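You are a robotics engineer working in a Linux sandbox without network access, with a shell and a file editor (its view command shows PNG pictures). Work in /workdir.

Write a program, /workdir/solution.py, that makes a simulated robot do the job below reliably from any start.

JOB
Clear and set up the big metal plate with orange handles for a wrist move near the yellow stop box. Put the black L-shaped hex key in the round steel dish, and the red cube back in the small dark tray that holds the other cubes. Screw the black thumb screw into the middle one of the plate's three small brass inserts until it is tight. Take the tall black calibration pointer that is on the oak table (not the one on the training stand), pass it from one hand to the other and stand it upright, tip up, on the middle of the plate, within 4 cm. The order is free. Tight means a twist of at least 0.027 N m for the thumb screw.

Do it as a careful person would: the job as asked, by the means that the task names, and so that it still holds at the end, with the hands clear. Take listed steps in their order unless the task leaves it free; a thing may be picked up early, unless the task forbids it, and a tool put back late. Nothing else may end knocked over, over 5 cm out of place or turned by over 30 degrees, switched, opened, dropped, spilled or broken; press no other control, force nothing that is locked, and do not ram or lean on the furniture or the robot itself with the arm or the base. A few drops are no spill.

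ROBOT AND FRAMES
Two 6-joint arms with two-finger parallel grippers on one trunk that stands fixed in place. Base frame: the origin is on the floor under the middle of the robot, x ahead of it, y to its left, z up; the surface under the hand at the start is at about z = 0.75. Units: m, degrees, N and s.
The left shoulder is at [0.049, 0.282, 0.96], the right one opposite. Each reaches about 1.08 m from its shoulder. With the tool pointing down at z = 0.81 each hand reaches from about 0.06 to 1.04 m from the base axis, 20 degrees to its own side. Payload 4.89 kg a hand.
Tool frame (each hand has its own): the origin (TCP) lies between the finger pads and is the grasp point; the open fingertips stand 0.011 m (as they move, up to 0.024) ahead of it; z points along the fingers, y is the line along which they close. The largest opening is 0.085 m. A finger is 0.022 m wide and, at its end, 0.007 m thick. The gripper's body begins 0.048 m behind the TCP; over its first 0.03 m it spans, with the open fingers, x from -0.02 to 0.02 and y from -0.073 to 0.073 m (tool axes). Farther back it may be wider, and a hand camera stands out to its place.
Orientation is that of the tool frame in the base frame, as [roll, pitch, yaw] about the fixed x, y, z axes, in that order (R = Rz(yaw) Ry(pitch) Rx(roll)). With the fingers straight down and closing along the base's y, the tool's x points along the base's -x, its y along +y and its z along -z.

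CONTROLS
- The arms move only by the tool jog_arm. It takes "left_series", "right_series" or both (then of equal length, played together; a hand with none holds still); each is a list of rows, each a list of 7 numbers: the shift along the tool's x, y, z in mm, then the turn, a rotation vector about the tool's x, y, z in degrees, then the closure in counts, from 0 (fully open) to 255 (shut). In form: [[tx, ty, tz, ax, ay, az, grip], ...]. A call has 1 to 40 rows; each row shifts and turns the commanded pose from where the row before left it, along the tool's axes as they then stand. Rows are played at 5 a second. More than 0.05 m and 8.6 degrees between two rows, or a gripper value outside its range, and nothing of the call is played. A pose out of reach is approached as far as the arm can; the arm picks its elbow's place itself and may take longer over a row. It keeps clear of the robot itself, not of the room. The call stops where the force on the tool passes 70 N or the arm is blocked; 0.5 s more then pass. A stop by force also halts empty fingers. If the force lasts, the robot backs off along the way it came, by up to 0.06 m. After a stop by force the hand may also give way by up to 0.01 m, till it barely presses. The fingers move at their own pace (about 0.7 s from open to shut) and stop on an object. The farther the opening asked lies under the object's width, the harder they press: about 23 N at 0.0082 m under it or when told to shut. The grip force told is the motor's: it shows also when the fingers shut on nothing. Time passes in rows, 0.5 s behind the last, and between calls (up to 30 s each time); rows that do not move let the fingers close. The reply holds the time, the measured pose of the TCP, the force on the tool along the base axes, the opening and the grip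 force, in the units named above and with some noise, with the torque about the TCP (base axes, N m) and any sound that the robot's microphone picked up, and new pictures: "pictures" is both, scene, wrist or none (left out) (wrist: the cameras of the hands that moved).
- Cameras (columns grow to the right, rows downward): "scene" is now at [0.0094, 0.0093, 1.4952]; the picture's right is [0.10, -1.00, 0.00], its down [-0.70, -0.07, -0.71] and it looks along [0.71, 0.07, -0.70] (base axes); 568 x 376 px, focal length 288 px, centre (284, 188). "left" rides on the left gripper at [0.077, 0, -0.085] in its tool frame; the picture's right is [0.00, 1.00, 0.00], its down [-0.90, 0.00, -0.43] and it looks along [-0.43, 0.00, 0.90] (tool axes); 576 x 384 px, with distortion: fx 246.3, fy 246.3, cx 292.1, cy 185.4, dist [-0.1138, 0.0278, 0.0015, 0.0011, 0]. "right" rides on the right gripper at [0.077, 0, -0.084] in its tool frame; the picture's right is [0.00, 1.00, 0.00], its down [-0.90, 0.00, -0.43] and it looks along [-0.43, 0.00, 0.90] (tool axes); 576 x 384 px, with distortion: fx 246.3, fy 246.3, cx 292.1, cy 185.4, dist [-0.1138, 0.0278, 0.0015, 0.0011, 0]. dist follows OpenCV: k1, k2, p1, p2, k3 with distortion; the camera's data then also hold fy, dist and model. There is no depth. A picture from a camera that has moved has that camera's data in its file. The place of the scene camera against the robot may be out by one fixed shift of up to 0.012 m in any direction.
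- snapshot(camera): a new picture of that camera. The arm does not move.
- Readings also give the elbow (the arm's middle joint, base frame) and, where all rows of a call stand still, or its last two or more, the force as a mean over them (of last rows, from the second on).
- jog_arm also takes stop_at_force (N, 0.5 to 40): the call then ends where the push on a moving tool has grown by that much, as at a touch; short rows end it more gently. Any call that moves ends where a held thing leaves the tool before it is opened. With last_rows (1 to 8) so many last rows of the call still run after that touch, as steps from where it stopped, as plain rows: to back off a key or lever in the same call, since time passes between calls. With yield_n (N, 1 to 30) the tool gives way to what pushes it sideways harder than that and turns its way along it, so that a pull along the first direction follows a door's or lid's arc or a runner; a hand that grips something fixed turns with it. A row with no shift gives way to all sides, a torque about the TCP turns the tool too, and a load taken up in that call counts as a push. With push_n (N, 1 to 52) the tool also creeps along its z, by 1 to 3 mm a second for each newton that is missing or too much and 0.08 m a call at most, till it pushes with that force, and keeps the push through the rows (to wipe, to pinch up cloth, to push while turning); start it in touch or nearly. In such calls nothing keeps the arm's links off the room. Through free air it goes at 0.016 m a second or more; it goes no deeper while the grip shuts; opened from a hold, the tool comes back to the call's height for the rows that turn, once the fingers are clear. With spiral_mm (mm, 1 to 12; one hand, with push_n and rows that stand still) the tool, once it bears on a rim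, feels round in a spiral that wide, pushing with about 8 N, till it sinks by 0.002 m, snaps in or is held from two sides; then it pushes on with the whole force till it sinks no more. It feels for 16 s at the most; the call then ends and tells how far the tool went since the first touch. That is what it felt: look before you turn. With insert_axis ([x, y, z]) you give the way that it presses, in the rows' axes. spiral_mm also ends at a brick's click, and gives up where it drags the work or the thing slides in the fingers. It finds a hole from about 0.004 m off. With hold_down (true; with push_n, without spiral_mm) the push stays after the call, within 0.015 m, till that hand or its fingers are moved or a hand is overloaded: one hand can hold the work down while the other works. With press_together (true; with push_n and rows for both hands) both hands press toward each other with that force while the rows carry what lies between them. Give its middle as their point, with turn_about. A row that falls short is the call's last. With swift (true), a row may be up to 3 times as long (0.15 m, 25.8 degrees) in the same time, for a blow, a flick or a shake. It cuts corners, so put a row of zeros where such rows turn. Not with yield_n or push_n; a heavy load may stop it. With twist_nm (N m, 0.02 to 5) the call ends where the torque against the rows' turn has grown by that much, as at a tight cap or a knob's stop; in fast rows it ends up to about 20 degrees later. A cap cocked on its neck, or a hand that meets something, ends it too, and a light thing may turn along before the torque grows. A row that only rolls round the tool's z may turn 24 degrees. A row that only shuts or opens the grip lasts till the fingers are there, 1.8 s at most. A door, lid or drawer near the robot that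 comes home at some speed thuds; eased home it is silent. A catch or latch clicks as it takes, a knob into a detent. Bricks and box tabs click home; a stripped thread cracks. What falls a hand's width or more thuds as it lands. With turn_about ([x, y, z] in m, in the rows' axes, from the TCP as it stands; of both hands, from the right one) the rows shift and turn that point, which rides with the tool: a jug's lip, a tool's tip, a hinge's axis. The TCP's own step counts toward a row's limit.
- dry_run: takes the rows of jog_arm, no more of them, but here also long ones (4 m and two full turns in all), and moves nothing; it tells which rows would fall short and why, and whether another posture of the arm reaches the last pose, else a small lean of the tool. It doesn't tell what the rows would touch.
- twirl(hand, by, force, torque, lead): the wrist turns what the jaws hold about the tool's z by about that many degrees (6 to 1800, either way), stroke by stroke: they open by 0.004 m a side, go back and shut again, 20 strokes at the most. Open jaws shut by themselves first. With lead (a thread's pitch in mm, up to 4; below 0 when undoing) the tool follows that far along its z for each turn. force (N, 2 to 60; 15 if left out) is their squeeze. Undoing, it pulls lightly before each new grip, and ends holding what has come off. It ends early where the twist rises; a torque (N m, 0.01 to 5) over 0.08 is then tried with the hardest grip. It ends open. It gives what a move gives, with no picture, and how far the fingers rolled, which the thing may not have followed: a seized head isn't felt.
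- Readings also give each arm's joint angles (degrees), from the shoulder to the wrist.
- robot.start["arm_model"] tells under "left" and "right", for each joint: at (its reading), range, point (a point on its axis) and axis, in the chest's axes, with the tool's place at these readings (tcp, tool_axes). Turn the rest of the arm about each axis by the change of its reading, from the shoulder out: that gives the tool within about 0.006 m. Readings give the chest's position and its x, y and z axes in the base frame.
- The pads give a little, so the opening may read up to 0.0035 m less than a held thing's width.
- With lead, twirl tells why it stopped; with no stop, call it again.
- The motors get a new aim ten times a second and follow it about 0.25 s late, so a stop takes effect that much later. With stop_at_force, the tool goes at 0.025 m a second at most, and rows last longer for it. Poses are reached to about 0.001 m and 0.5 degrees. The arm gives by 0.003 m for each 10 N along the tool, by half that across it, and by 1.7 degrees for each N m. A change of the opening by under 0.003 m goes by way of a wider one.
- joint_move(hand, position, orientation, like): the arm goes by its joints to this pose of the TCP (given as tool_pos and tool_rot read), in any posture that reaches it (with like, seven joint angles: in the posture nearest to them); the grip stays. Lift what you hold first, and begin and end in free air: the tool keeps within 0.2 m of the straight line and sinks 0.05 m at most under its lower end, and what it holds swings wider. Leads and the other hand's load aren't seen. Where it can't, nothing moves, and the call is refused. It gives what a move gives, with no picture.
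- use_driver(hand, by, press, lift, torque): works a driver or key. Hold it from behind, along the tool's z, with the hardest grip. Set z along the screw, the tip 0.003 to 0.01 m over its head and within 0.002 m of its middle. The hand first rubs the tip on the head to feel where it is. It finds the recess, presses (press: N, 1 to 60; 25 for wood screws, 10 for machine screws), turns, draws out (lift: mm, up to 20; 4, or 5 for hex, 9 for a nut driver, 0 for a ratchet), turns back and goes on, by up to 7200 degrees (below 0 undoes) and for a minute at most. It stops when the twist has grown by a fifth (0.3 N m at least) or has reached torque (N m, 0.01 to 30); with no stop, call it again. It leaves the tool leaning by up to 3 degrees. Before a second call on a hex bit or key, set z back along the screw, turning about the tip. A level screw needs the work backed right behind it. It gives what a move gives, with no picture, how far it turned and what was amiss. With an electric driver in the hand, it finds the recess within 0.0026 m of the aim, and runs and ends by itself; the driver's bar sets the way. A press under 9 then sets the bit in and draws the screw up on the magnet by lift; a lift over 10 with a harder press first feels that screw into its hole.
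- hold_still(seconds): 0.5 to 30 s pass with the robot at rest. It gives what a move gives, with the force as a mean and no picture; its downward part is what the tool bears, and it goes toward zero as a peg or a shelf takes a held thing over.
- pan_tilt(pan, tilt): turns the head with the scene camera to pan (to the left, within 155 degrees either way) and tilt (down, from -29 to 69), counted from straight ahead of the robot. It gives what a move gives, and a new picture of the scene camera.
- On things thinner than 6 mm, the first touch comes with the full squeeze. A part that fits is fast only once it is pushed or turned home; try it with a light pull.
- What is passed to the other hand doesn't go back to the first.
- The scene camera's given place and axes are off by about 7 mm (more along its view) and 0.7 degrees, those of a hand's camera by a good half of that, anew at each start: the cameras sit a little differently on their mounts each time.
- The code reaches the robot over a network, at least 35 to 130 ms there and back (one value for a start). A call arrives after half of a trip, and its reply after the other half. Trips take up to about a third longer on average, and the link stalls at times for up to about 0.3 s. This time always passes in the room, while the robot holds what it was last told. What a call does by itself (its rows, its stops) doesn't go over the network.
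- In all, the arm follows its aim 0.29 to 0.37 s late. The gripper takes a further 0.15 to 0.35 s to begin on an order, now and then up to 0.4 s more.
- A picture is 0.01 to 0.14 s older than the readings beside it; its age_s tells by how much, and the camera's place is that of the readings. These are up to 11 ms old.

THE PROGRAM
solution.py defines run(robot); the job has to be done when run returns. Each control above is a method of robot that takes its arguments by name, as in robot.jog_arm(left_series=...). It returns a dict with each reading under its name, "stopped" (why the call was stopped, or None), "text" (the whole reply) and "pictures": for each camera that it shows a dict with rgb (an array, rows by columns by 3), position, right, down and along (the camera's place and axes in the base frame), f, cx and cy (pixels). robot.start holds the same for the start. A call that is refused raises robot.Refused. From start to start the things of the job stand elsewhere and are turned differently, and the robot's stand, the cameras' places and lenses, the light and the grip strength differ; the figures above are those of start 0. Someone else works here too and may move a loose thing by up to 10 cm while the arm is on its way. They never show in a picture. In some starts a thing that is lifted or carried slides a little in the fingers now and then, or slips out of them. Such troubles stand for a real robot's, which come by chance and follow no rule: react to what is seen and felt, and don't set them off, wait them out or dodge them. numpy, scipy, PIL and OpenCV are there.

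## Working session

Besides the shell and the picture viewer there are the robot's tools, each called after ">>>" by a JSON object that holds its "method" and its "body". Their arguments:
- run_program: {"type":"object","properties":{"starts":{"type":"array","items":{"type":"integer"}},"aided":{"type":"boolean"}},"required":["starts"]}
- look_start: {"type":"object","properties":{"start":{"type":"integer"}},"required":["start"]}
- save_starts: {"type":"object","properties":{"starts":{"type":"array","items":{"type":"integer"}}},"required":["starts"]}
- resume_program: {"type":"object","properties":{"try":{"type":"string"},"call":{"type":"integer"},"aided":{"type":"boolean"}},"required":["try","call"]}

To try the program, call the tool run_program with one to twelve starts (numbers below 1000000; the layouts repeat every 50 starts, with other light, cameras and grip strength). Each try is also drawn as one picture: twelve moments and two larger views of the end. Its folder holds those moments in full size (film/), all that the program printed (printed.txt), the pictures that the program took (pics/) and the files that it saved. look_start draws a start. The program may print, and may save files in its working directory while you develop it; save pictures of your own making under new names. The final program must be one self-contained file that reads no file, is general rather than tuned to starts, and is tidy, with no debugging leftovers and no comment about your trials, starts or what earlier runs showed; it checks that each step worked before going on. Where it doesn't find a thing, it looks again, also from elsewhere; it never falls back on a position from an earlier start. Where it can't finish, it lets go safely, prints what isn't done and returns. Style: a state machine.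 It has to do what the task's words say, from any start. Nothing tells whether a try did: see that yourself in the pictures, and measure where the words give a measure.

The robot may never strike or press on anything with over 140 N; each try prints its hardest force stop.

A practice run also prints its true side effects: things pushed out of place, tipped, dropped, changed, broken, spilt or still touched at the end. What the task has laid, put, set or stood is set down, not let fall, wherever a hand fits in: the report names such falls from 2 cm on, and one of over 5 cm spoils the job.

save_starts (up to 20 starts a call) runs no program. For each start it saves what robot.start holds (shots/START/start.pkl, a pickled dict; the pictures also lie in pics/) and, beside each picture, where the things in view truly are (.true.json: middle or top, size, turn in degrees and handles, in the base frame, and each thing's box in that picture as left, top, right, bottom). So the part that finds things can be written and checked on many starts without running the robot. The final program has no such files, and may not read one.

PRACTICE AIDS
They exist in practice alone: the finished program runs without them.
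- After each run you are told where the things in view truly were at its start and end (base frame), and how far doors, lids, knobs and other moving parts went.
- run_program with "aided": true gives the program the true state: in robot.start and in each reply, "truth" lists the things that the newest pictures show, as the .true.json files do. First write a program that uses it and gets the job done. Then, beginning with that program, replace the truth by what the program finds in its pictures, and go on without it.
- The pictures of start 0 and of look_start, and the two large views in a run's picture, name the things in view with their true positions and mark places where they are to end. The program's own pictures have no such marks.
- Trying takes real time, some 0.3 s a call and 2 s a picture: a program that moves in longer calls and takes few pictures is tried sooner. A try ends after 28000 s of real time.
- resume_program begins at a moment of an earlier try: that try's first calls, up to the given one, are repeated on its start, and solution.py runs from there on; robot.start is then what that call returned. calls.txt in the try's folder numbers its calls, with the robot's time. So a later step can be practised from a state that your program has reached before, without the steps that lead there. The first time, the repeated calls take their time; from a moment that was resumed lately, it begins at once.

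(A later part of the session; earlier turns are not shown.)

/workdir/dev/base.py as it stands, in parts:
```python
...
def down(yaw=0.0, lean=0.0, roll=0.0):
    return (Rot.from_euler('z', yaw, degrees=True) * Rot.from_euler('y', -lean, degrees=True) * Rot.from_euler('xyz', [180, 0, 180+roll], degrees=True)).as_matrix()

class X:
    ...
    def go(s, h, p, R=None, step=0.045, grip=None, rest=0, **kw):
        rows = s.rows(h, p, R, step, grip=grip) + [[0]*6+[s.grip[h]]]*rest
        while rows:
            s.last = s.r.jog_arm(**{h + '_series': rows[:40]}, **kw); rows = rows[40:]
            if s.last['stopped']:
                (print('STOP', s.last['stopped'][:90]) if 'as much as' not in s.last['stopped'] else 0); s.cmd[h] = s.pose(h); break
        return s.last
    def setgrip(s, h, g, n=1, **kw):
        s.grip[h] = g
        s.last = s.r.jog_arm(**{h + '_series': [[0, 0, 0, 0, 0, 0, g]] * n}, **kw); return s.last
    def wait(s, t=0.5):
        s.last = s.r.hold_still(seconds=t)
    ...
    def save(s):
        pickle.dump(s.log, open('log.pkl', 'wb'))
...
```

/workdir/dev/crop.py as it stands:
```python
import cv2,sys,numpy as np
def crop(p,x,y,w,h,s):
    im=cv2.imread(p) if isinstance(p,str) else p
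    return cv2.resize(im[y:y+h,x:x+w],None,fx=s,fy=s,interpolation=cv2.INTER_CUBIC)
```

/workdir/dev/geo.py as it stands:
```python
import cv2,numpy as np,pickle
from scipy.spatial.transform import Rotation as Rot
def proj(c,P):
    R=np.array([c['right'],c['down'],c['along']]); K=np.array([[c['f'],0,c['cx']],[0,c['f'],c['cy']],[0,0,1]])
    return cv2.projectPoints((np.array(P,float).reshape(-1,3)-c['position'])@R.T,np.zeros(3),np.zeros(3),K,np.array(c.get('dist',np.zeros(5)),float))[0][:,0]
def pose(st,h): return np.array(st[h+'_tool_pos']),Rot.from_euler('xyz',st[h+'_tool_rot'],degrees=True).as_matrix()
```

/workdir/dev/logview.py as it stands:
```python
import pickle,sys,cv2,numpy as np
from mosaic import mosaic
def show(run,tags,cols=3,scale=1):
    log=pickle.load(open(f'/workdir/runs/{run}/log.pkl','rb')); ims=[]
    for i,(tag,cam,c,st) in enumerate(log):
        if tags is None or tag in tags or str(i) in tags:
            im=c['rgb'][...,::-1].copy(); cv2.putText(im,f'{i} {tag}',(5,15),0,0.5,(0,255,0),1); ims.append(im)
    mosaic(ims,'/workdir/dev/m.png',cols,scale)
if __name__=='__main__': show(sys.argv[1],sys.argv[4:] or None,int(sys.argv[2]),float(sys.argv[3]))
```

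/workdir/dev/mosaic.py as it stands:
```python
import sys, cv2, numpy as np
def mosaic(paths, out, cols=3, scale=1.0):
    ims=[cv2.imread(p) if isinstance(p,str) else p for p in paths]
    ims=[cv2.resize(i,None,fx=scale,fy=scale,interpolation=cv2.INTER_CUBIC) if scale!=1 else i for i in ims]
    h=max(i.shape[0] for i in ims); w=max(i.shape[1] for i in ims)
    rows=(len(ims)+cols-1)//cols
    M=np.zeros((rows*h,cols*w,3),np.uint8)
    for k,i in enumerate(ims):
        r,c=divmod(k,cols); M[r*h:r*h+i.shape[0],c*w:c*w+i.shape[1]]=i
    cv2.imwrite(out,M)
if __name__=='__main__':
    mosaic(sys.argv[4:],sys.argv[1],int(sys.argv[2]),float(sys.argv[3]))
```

View /workdir/dev/m1.png

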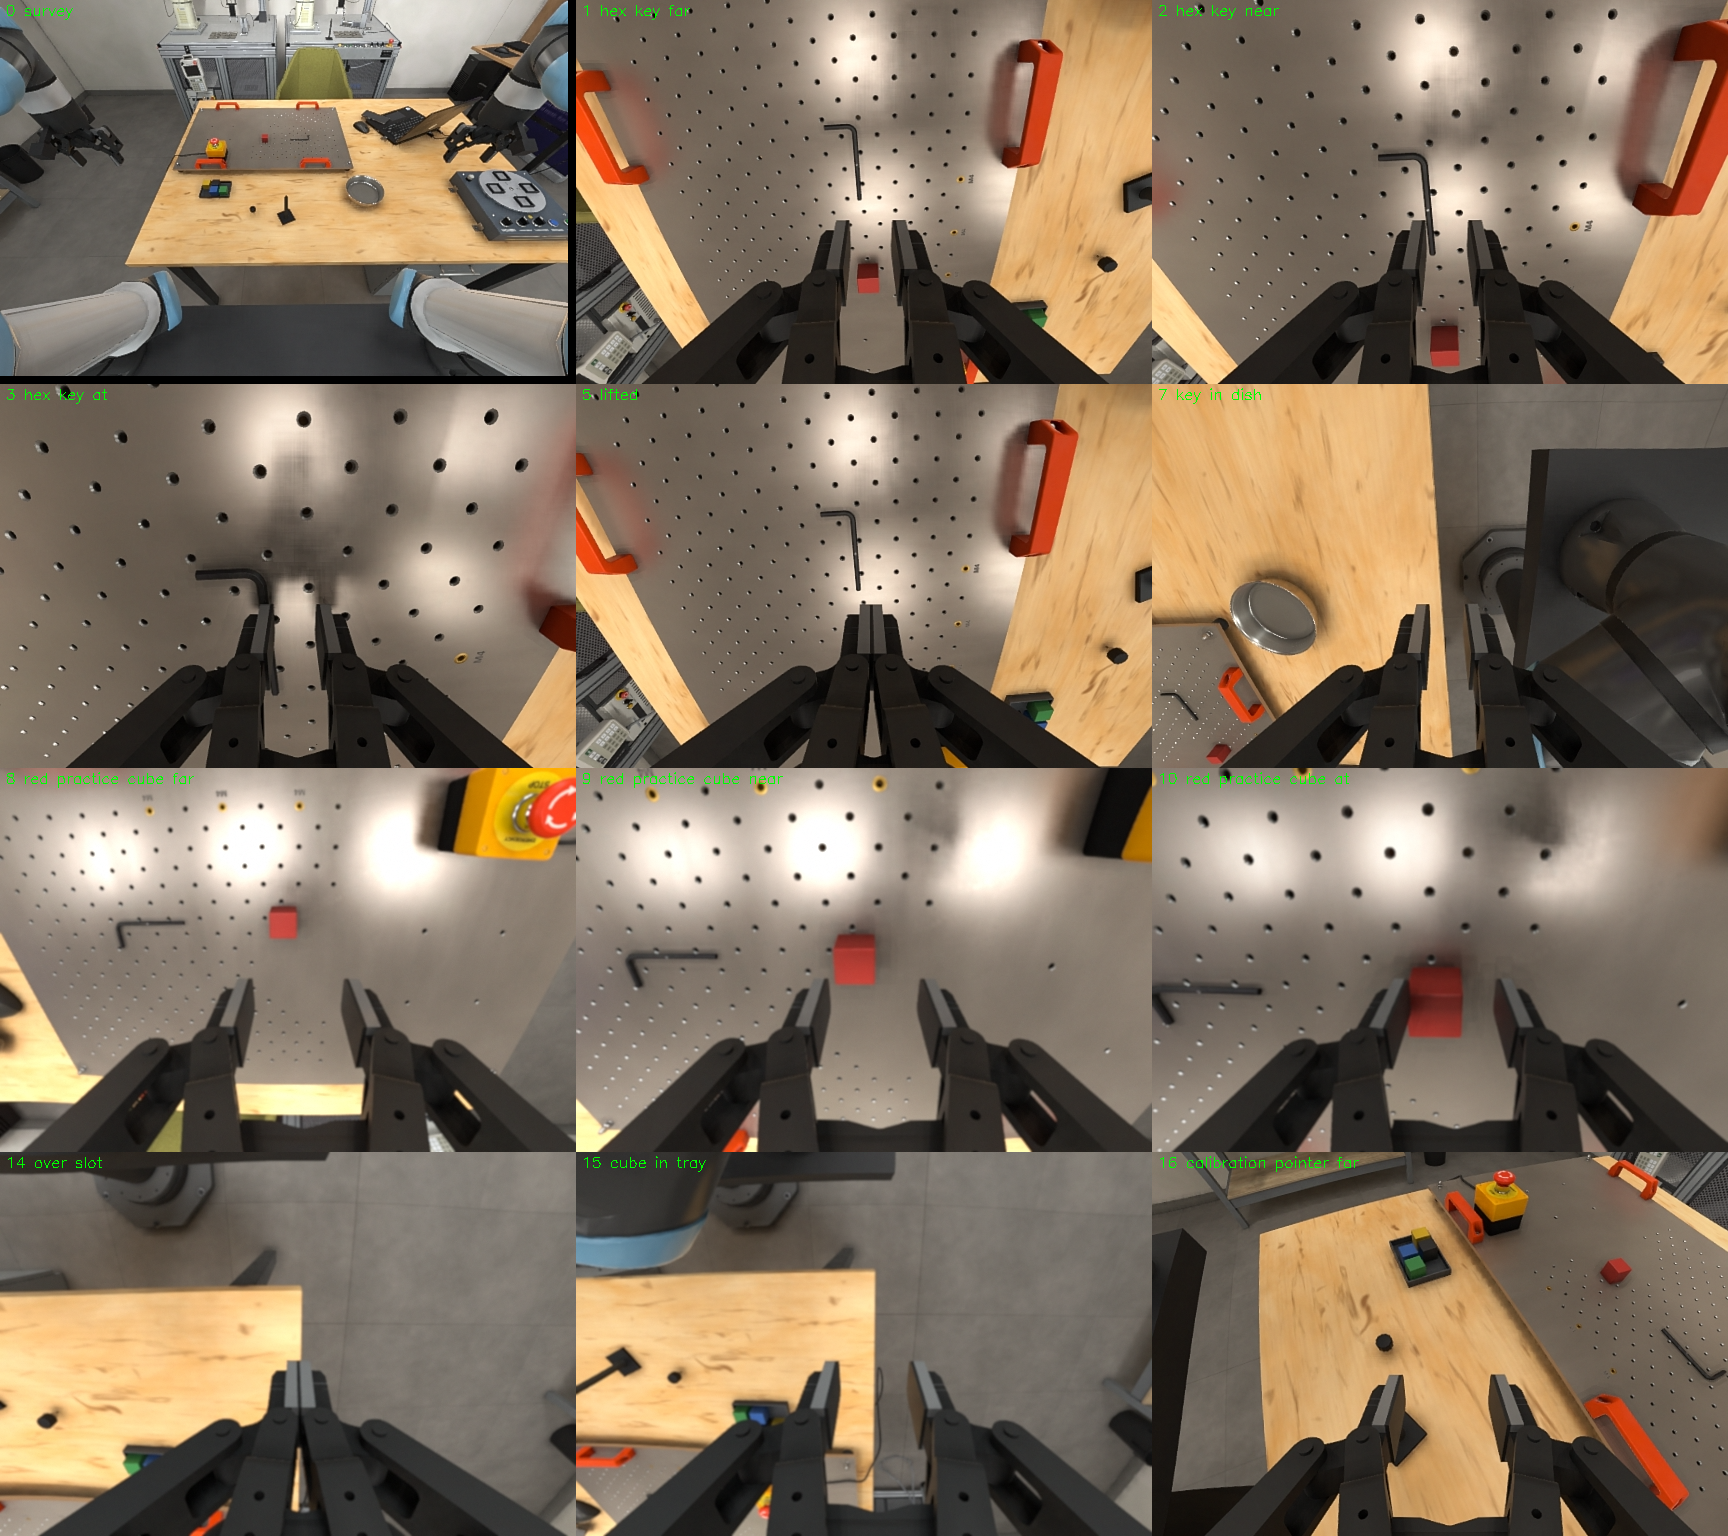

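View /workdir/dev/m2.png

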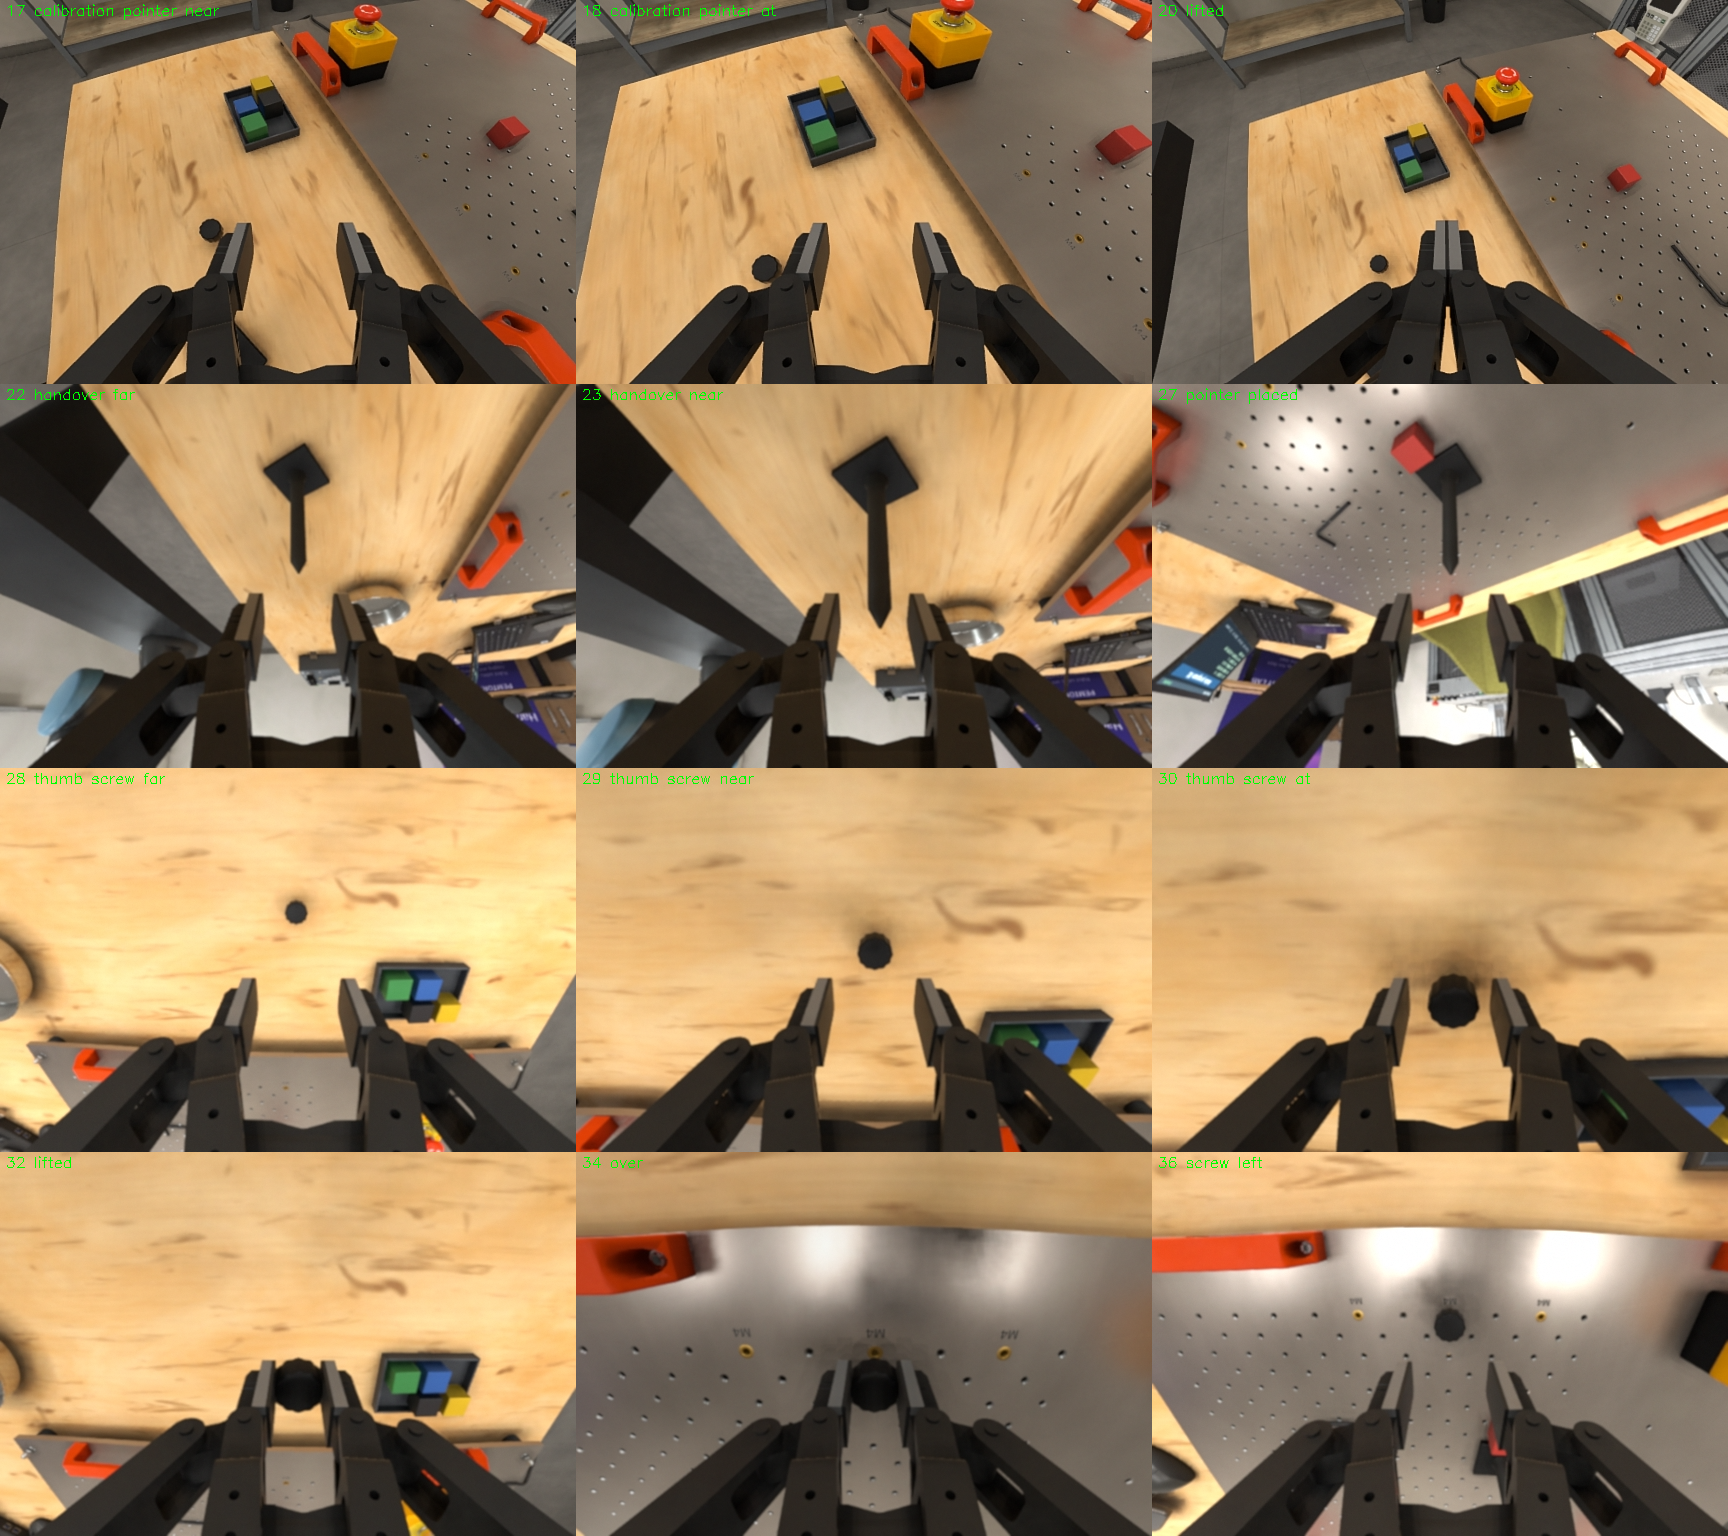

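```bash
cd /workdir/dev; ls -la --time-style=full-iso ../runs/006_start*/log.pkl ../runs/005_start0/ ../runs/008_start0| cut -c24-; python3 - <<'E'
import pickle,numpy as np
from geo import *
for run in ['005_start0']+[f'006_start{k}' for k in (1,3,4,6,7,8)]:
    L=pickle.load(open(f'../runs/{run}/log.pkl','rb'))
    print(run)
    for name,idx in [('hex key',[4,5,6]),('red practice cube',[11,12,13,14]),('calibration pointer',[19,20,21,25,26]),('thumb screw',[31,32,33,34,35])]:
        out=[]
        for i in idx:
            if i>=len(L): continue
            tag,cam,c,st=L[i]
            t=[t for t in st.get('truth',[]) if t['name']==name and 'centre' in t]
            if not t: continue
            p,R=pose(st,cam)
            out.append(f"{tag}:{((np.array(t[0]['centre'])-p)@R*1000).round().astype(int).tolist()}/{t[0]['tilt']}")
        print('  ',name[-7:],' '.join(out))
E
```

```text
t 24681847 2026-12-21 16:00:50.549837341 +0000 ../runs/006_start1/log.pkl
t 24685007 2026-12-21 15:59:51.189835295 +0000 ../runs/006_start2/log.pkl
t 24683125 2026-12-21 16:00:21.229836330 +0000 ../runs/006_start3/log.pkl
t 24675386 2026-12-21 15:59:16.345834094 +0000 ../runs/006_start4/log.pkl
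t 24677300 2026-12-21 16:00:35.981836839 +0000 ../runs/006_start6/log.pkl
t 24680345 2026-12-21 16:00:35.645836827 +0000 ../runs/006_start7/log.pkl
t 24681504 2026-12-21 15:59:22.465834305 +0000 ../runs/006_start8/log.pkl



nt     4096 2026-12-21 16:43:50.344880225 +0000 .
nt     4096 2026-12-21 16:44:02.404880942 +0000 ..
nt     1791 1970-01-01 00:00:00.000000000 +0000 calls.txt
nt  1652535 1970-01-01 00:00:00.000000000 +0000 film.png
nt 24685636 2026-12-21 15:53:41.445822552 +0000 log.pkl
nt     4418 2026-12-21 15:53:41.401822551 +0000 printed.txt
nt     9360 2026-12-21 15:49:36.455765153 +0000 solution.py



nt     4096 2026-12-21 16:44:02.816880967 +0000 .
nt     4096 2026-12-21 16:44:02.404880942 +0000 ..
nt     5120 1970-01-01 00:00:00.000000000 +0000 calls.txt
nt  1641245 1970-01-01 00:00:00.000000000 +0000 film.png
nt 15372729 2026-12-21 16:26:26.421890274 +0000 log.pkl
nt     6135 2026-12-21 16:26:26.401890273 +0000 printed.txt
nt     7015 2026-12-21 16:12:22.851242594 +0000 solution.py
005_start0
   hex key shut:[-8, -15, 21]/0 lifted:[-8, -15, 21]/0 carried:[-8, -15, 22]/1
   ce cube shut:[1, 0, 25]/0 lifted:[1, 0, 26]/1 carried:[0, 0, 28]/1 over slot:[0, 0, 28]/1
   pointer shut:[20, 0, -15]/0 lifted:[20, 0, -16]/0 carried:[19, 0, -16]/0 passed:[21, 0, 34]/0 carried2:[20, 0, 34]/0
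   b screw shut:[-1, 0, 26]/0 lifted:[0, 0, 25]/0 carried:[-1, 0, 25]/0 over:[-1, 0, 25]/0 in:[-1, 0, 26]/0
006_start1
   hex key shut:[-8, -16, 26]/0 lifted:[-9, -17, 44]/0 carried:[4, -410, 167]/0
   ce cube shut:[0, 0, 26]/0 lifted:[-1, 0, 29]/1 carried:[0, 0, 29]/1 over slot:[0, -1, 30]/1
   pointer shut:[-40, -79, 184]/0 lifted:[-124, -81, 281]/0 carried:[-229, -170, 228]/0 passed:[20, 0, 33]/0 carried2:[24, 0, 31]/4
   b screw shut:[-1, 0, 25]/2 lifted:[-1, 0, 25]/2 carried:[-1, 0, 27]/1 over:[-1, 0, 26]/1 in:[-1, 0, 27]/1
006_start3
   hex key shut:[-79, -56, 23]/0 lifted:[-79, -55, 162]/0 carried:[-204, -415, 167]/0
   ce cube shut:[0, 0, 26]/0 lifted:[0, 0, 27]/0 carried:[0, 0, 32]/1 over slot:[0, -1, 32]/1
   pointer shut:[-150, -143, -72]/0 lifted:[-232, -141, 27]/0 carried:[-311, -300, 6]/0 passed:[19, 0, 33]/0 carried2:[24, 0, 38]/1
   b screw shut:[0, 0, 22]/1 lifted:[0, 0, 23]/1 carried:[1, 0, 23]/1 over:[0, 0, 23]/1 in:[0, 0, 23]/0
006_start4
   hex key shut:[-7, -15, 27]/0 lifted:[-8, -15, 48]/0 carried:[-187, -481, 170]/0
   ce cube shut:[0, 1, 26]/0 lifted:[0, 0, 26]/0 carried:[-1, 0, 26]/0 over slot:[0, 0, 29]/0
   pointer shut:[-242, -297, -150]/0 lifted:[-325, -300, -54]/0 carried:[-452, -360, -123]/0 passed:[20, 0, 33]/0 carried2:[20, 0, 33]/0
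   b screw shut:[-2, 0, 26]/0 lifted:[-2, 0, 27]/0 carried:[-2, 0, 27]/0 over:[-2, 0, 26]/0 in:[-2, 0, 26]/0
006_start6
   hex key shut:[-9, -16, 26]/0 lifted:[-10, -14, 45]/0 carried:[-164, -519, 168]/0
   ce cube shut:[-47, -45, 38]/0 lifted:[-47, -47, 178]/0 carried:[-336, -241, 167]/0 over slot:[-651, -489, 184]/0
   pointer shut:[21, 0, -12]/0 lifted:[9, -1, -4]/1 carried:[9, 0, -5]/1 passed:[9, -1, 50]/2 carried2:[10, -1, 50]/2
   b screw shut:[-1, 0, 24]/2 lifted:[-1, 0, 24]/2 carried:[-1, 0, 25]/2 over:[-1, 0, 24]/2 in:[-1, 0, 25]/0
006_start7
   hex key shut:[-8, -16, 26]/0 lifted:[-9, -14, 47]/0 carried:[-173, -483, 164]/0
   ce cube shut:[-12, -9, 39]/0 lifted:[-10, -9, 180]/0 carried:[-298, -204, 166]/0 over slot:[-610, -447, 178]/0
   pointer shut:[7, -69, -49]/0 lifted:[-74, -67, 52]/0 carried:[-171, -231, 10]/0 passed:[41, -20, 85]/0 carried2:[482, -423, -18]/0
   b screw shut:[21, -5, 76]/0 lifted:[24, -5, 218]/0 carried:[304, 88, 188]/0 over:[358, 105, 176]/0 in:[359, 104, 74]/0
006_start8
   hex key shut:[-7, -16, 27]/0 lifted:[-8, -15, 43]/0 carried:[-177, -502, 168]/0
   ce cube shut:[0, 0, 27]/0 lifted:[1, 0, 27]/0 carried:[0, 0, 27]/0 over slot:[0, 0, 27]/0
   pointer shut:[-233, -284, -110]/0 lifted:[-315, -284, -13]/0 carried:[-378, -380, -2]/0 passed:[20, -1, 33]/0 carried2:[20, 0, 33]/0
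   b screw shut:[0, 0, 23]/1 lifted:[0, 0, 22]/1 carried:[-1, 0, 22]/1 over:[-1, 0, 22]/1 in:[0, 0, 22]/0
```

```bash
cd /workdir/dev; python3 logview.py 005_start0 3 1 5 6 7 12 14 15 18 21 23 24 26 35
```

```text
(no output)
```

View /workdir/dev/m.png

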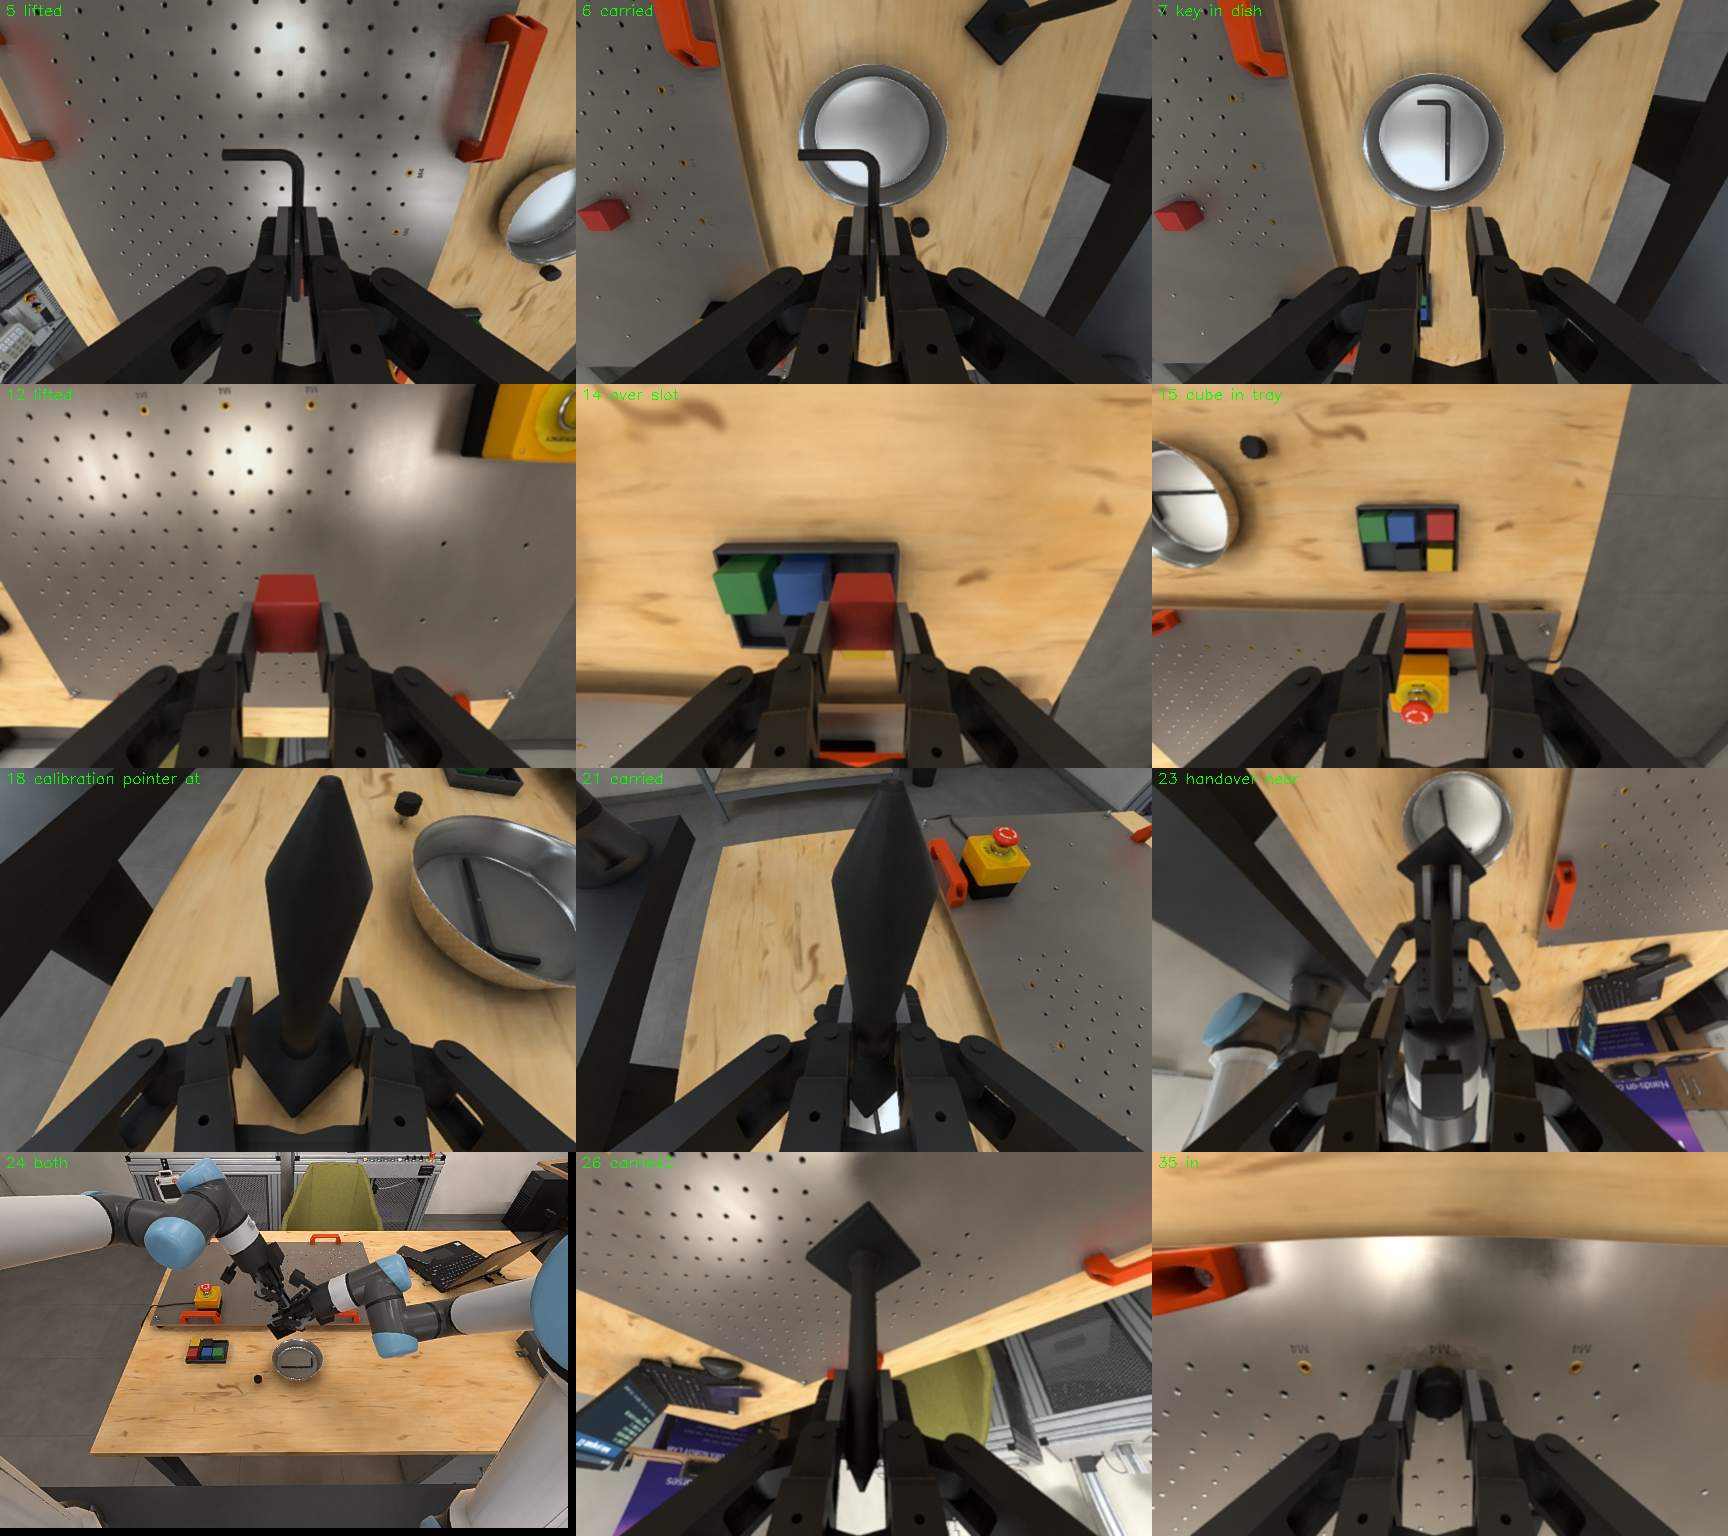

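```bash
cd /workdir/dev; python3 - <<'E'
import pickle,numpy as np,cv2
from geo import *
from mosaic import mosaic
from crop import crop
S=set()
for s in range(20):
    d=pickle.load(open(f'../shots/{s}/start.pkl','rb'))
    for k,p in d['pictures'].items(): S.add((k,p.get('model'),p['rgb'].shape,'dist' in p, tuple(sorted(p))))
    if s<4: print(d['chest position'],d['chest axes'][0],[(p['f'],p.get('fy'),p.get('dist')) for p in d['pictures'].values()])
for s in S: print(s)
L=pickle.load(open('../runs/002_start0/log.pkl','rb'))
ims=[]
for i in (1,2):
    c=L[i][2]; u=proj(c,[0.45,0.07,0.765])[0].astype(int); print(np.array(c['position'])-[0.45,0.07,0.765])
    ims.append(crop((255*(c['rgb'][...,::-1]/255)**0.7).astype(np.uint8),u[0]-40,u[1]-40,80,80,6))
L=pickle.load(open('../runs/005_start0/log.pkl','rb'))
c=L[18][2]; u=proj(c,[0.45,0.07,0.765])[0].astype(int); ims.append(crop(c['rgb'][...,::-1],u[0]-40,max(0,u[1]-40),80,80,6))
c=L[0][2]
mosaic(ims+[c['rgb'][...,::-1]],'m.png',2)
def back(c,u,v,z):
    d=np.array(c['along'])+(u-c['cx'])/c['f']*np.array(c['right'])+(v-c['cy'])/c['f']*np.array(c['down']); return (np.array(c['position'])+d*(z-c['position'][2])/d[2]).round(3)
c=pickle.load(open('../runs/006_start2/log.pkl','rb'))[0][2]
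print(c['position'],[back(c,284,305,z) for z in (.7,.8,.9)],back(c,125,263,.75),back(c,200,100,.75),back(c,450,210,.8),back(c,360,125,.78),back(c,440,130,.8))
E
```

```text
[0.0001, -0.0001, 0.96] [1.0, -0.0002, 0.0] [(288.4, None, None), (246.3, 246.3, array([-0.1138,  0.0278,  0.0015,  0.0011,  0.    ])), (246.3, 246.3, array([-0.1138,  0.0278,  0.0015,  0.0011,  0.    ]))]
[-0.0, -0.0001, 0.9601] [1.0, -0.0002, 0.0] [(211.7, None, None), (246.3, 246.3, array([-0.1138,  0.0278,  0.0015,  0.0011,  0.    ])), (246.3, 246.3, array([-0.1138,  0.0278,  0.0015,  0.0011,  0.    ]))]
[-0.0001, 0.0002, 0.96] [1.0, -0.0002, 0.0] [(221.4, None, None), (246.3, 246.3, array([-0.1138,  0.0278,  0.0015,  0.0011,  0.    ])), (246.3, 246.3, array([-0.1138,  0.0278,  0.0015,  0.0011,  0.    ]))]
[-0.0001, -0.0001, 0.9601] [1.0, -0.0002, 0.0] [(282.0, None, None), (246.3, 246.3, array([-0.1138,  0.0278,  0.0015,  0.0011,  0.    ])), (246.3, 246.3, array([-0.1138,  0.0278,  0.0015,  0.0011,  0.    ]))]
('scene', None, (376, 568, 3), False, ('age_s', 'along', 'cx', 'cy', 'down', 'f', 'position', 'rgb', 'right'))
('left', 'radial', (384, 576, 3), True, ('age_s', 'along', 'cx', 'cy', 'dist', 'down', 'f', 'fy', 'model', 'position', 'rgb', 'right'))
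('right', 'radial', (384, 576, 3), True, ('age_s', 'along', 'cx', 'cy', 'dist', 'down', 'f', 'fy', 'model', 'position', 'rgb', 'right'))
[-0.0786  0.0017  0.1389]
[-0.0013  0.1737  0.0904]
[0.0041 0.     1.4867] [array([ 0.174, -0.   ,  0.7  ]), array([ 0.153, -0.   ,  0.8  ]), array([ 0.131, -0.   ,  0.9  ])] [0.292 0.538 0.75 ] [1.374 0.549 0.75 ] [ 0.474 -0.621  0.8  ] [ 1.05  -0.416  0.78 ] [ 0.975 -0.811  0.8  ]
```

View /workdir/dev/m.png

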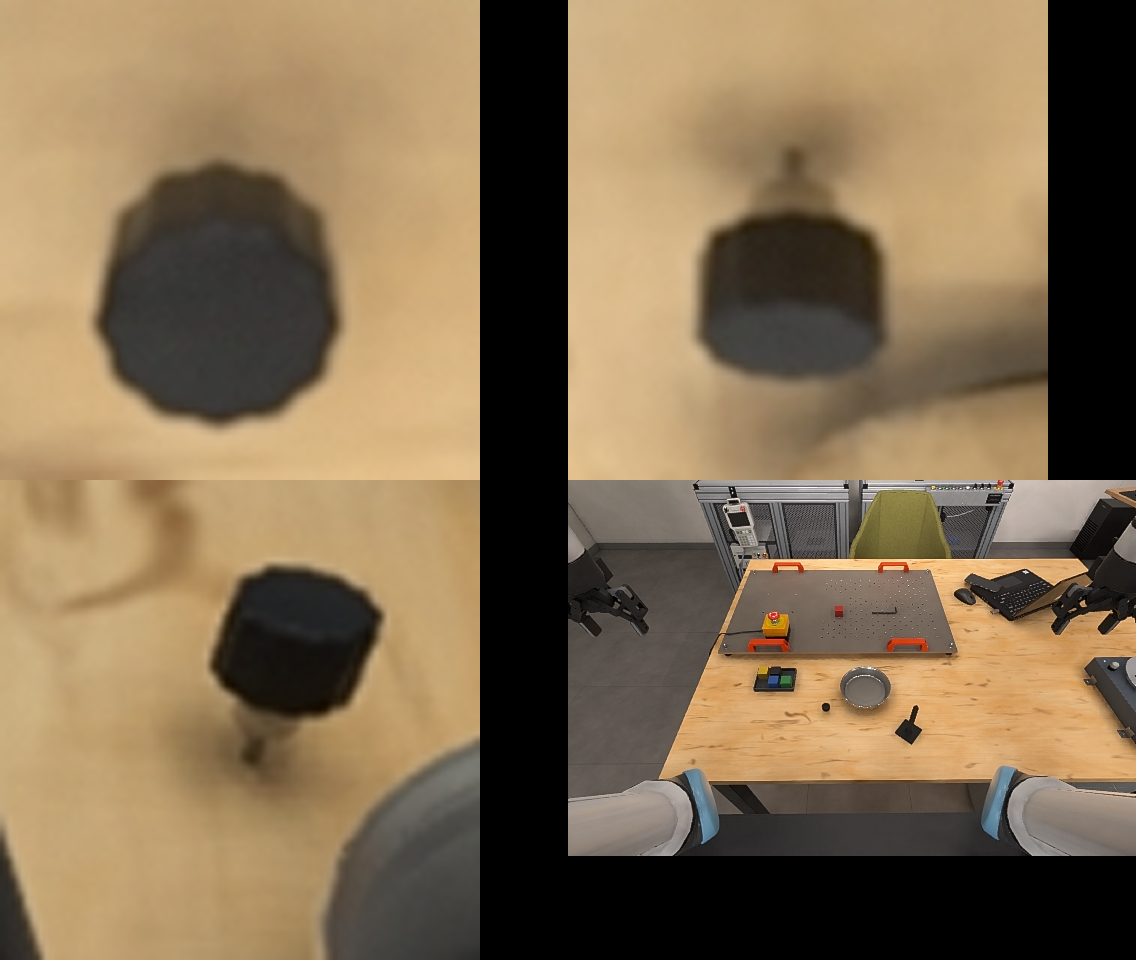

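```bash
cd /workdir/dev; cat > e7.py <<'E'
UP=np.array([0,0,1.])
def run(robot):
    x = X(robot); T={}
    def upd(r):
        for t in r.get('truth',[]):
            if 'centre' in t: T[t['name']]=t
    def snap(h,tag):
        r=x.snap(h,tag); upd(r); x.log[-1][3]['truth']=r['truth']; return r
    def park(h):
        s=1 if h=='left' else -1
        p=x.cmd[h][0].copy(); p[2]=max(p[2],1.02); x.go(h,p); x.go(h,[0.38,0.52*s,1.1],down(0),grip=0,rest=1)
    def view(h,t,yaw,lean,d,tag):
        R=down(yaw,lean); x.go(h,np.array(t)-R@[0.01,0,d],R,rest=2); snap(h,tag)
    park('left'); park('right')
    x.last=robot.pan_tilt(pan=0,tilt=50); snap('scene','survey')
    P=np.array([*T['fixture plate']['centre'][:2],0.782]); I=P+[-0.178,-0.063,0]
    for h,s in (('left',1),('right',-1)):
        x.go(h,[0.6,0.2*s,1.05])
        for yaw,lean,d in [(0,0,.14),(-90*s,0,.14),(-150*s,-20,.16),(-90*s,25,.16),(0,30,.15),(90*s,0,.14)]:
            view(h,I,yaw,lean,d,'cal')
        view(h,P+[-0.05,-0.1*-s,0],0,15,0.24,'wide')
        view(h,P+[-0.45,0.1*s,-0.03],0,0,0.28,'wide')
        park(h)
    h='left'; c=np.array(T['thumb screw']['centre'])
    x.go(h,[*c[:2],1.0],down(0),grip=130)
    yaw=0 if abs(T['calibration pointer']['centre'][1]-c[1])>0.1 else 90
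    if np.hypot(*(np.array(T['calibration pointer']['centre'])-c)[:2])>0.11:
        x.go(h,[*c[:2],0.83],down(0),rest=1); x.go(h,[*c[:2],0.7885],rest=1); x.setgrip(h,255); x.go(h,[*c[:2],0.93]); x.go(h,P+[-0.25,0.05,0.15])
        x.go(h,P+[-0.12,0.0,0.11]); rows=x.rows(h,P+[-0.12,-0.08,0.11],None,step=0.02,grip=100); x.last=robot.jog_arm(left_series=rows); x.wait(2)
        print('drop',x.last.get('sound'))
        view(h,P+[-0.12,-0.05,0],0,0,0.25,'screw'); print(T['thumb screw'])
        c=T['thumb screw']['centre']
        view(h,c,0,0,0.14,'screw'); view(h,c,-70,20,0.14,'screw')
    park(h); h='right'; snap('scene','survey'); c=np.array(T['calibration pointer']['centre']); c[2]=0.75
    R=down(60,30); x.go(h,c+0.25*UP,R,grip=120); x.go(h,c+0.105*UP-0.1*R[:,2],rest=2); snap(h,'ptr far'); x.go(h,c+0.105*UP,rest=2); snap(h,'ptr at'); x.setgrip(h,255)
    x.go(h,c+0.2*UP,rest=2); snap(h,'ptr held'); x.go(h,P+[-0.4,-0.1,0.2]);x.go(h,P+[-0.14,-0.2,0.2],down(60,int(T['fixture plate']['centre'][0]*1000)%3*20))
    rows=x.rows(h,P+[-0.1,-0.1,0.2],None,step=0.03,grip=100); x.last=robot.jog_arm(right_series=rows); x.wait(2)
    x.go(h,P+[-0.2,-0.15,0.28],down(20,10),rest=2); snap(h,'ptr'); print(T['calibration pointer']); print(T['thumb screw'])
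    park(h); snap('scene','survey')
    x.save()
E
cat base.py kin.py e7.py > ../solution.py
```

```text
(no output)
```

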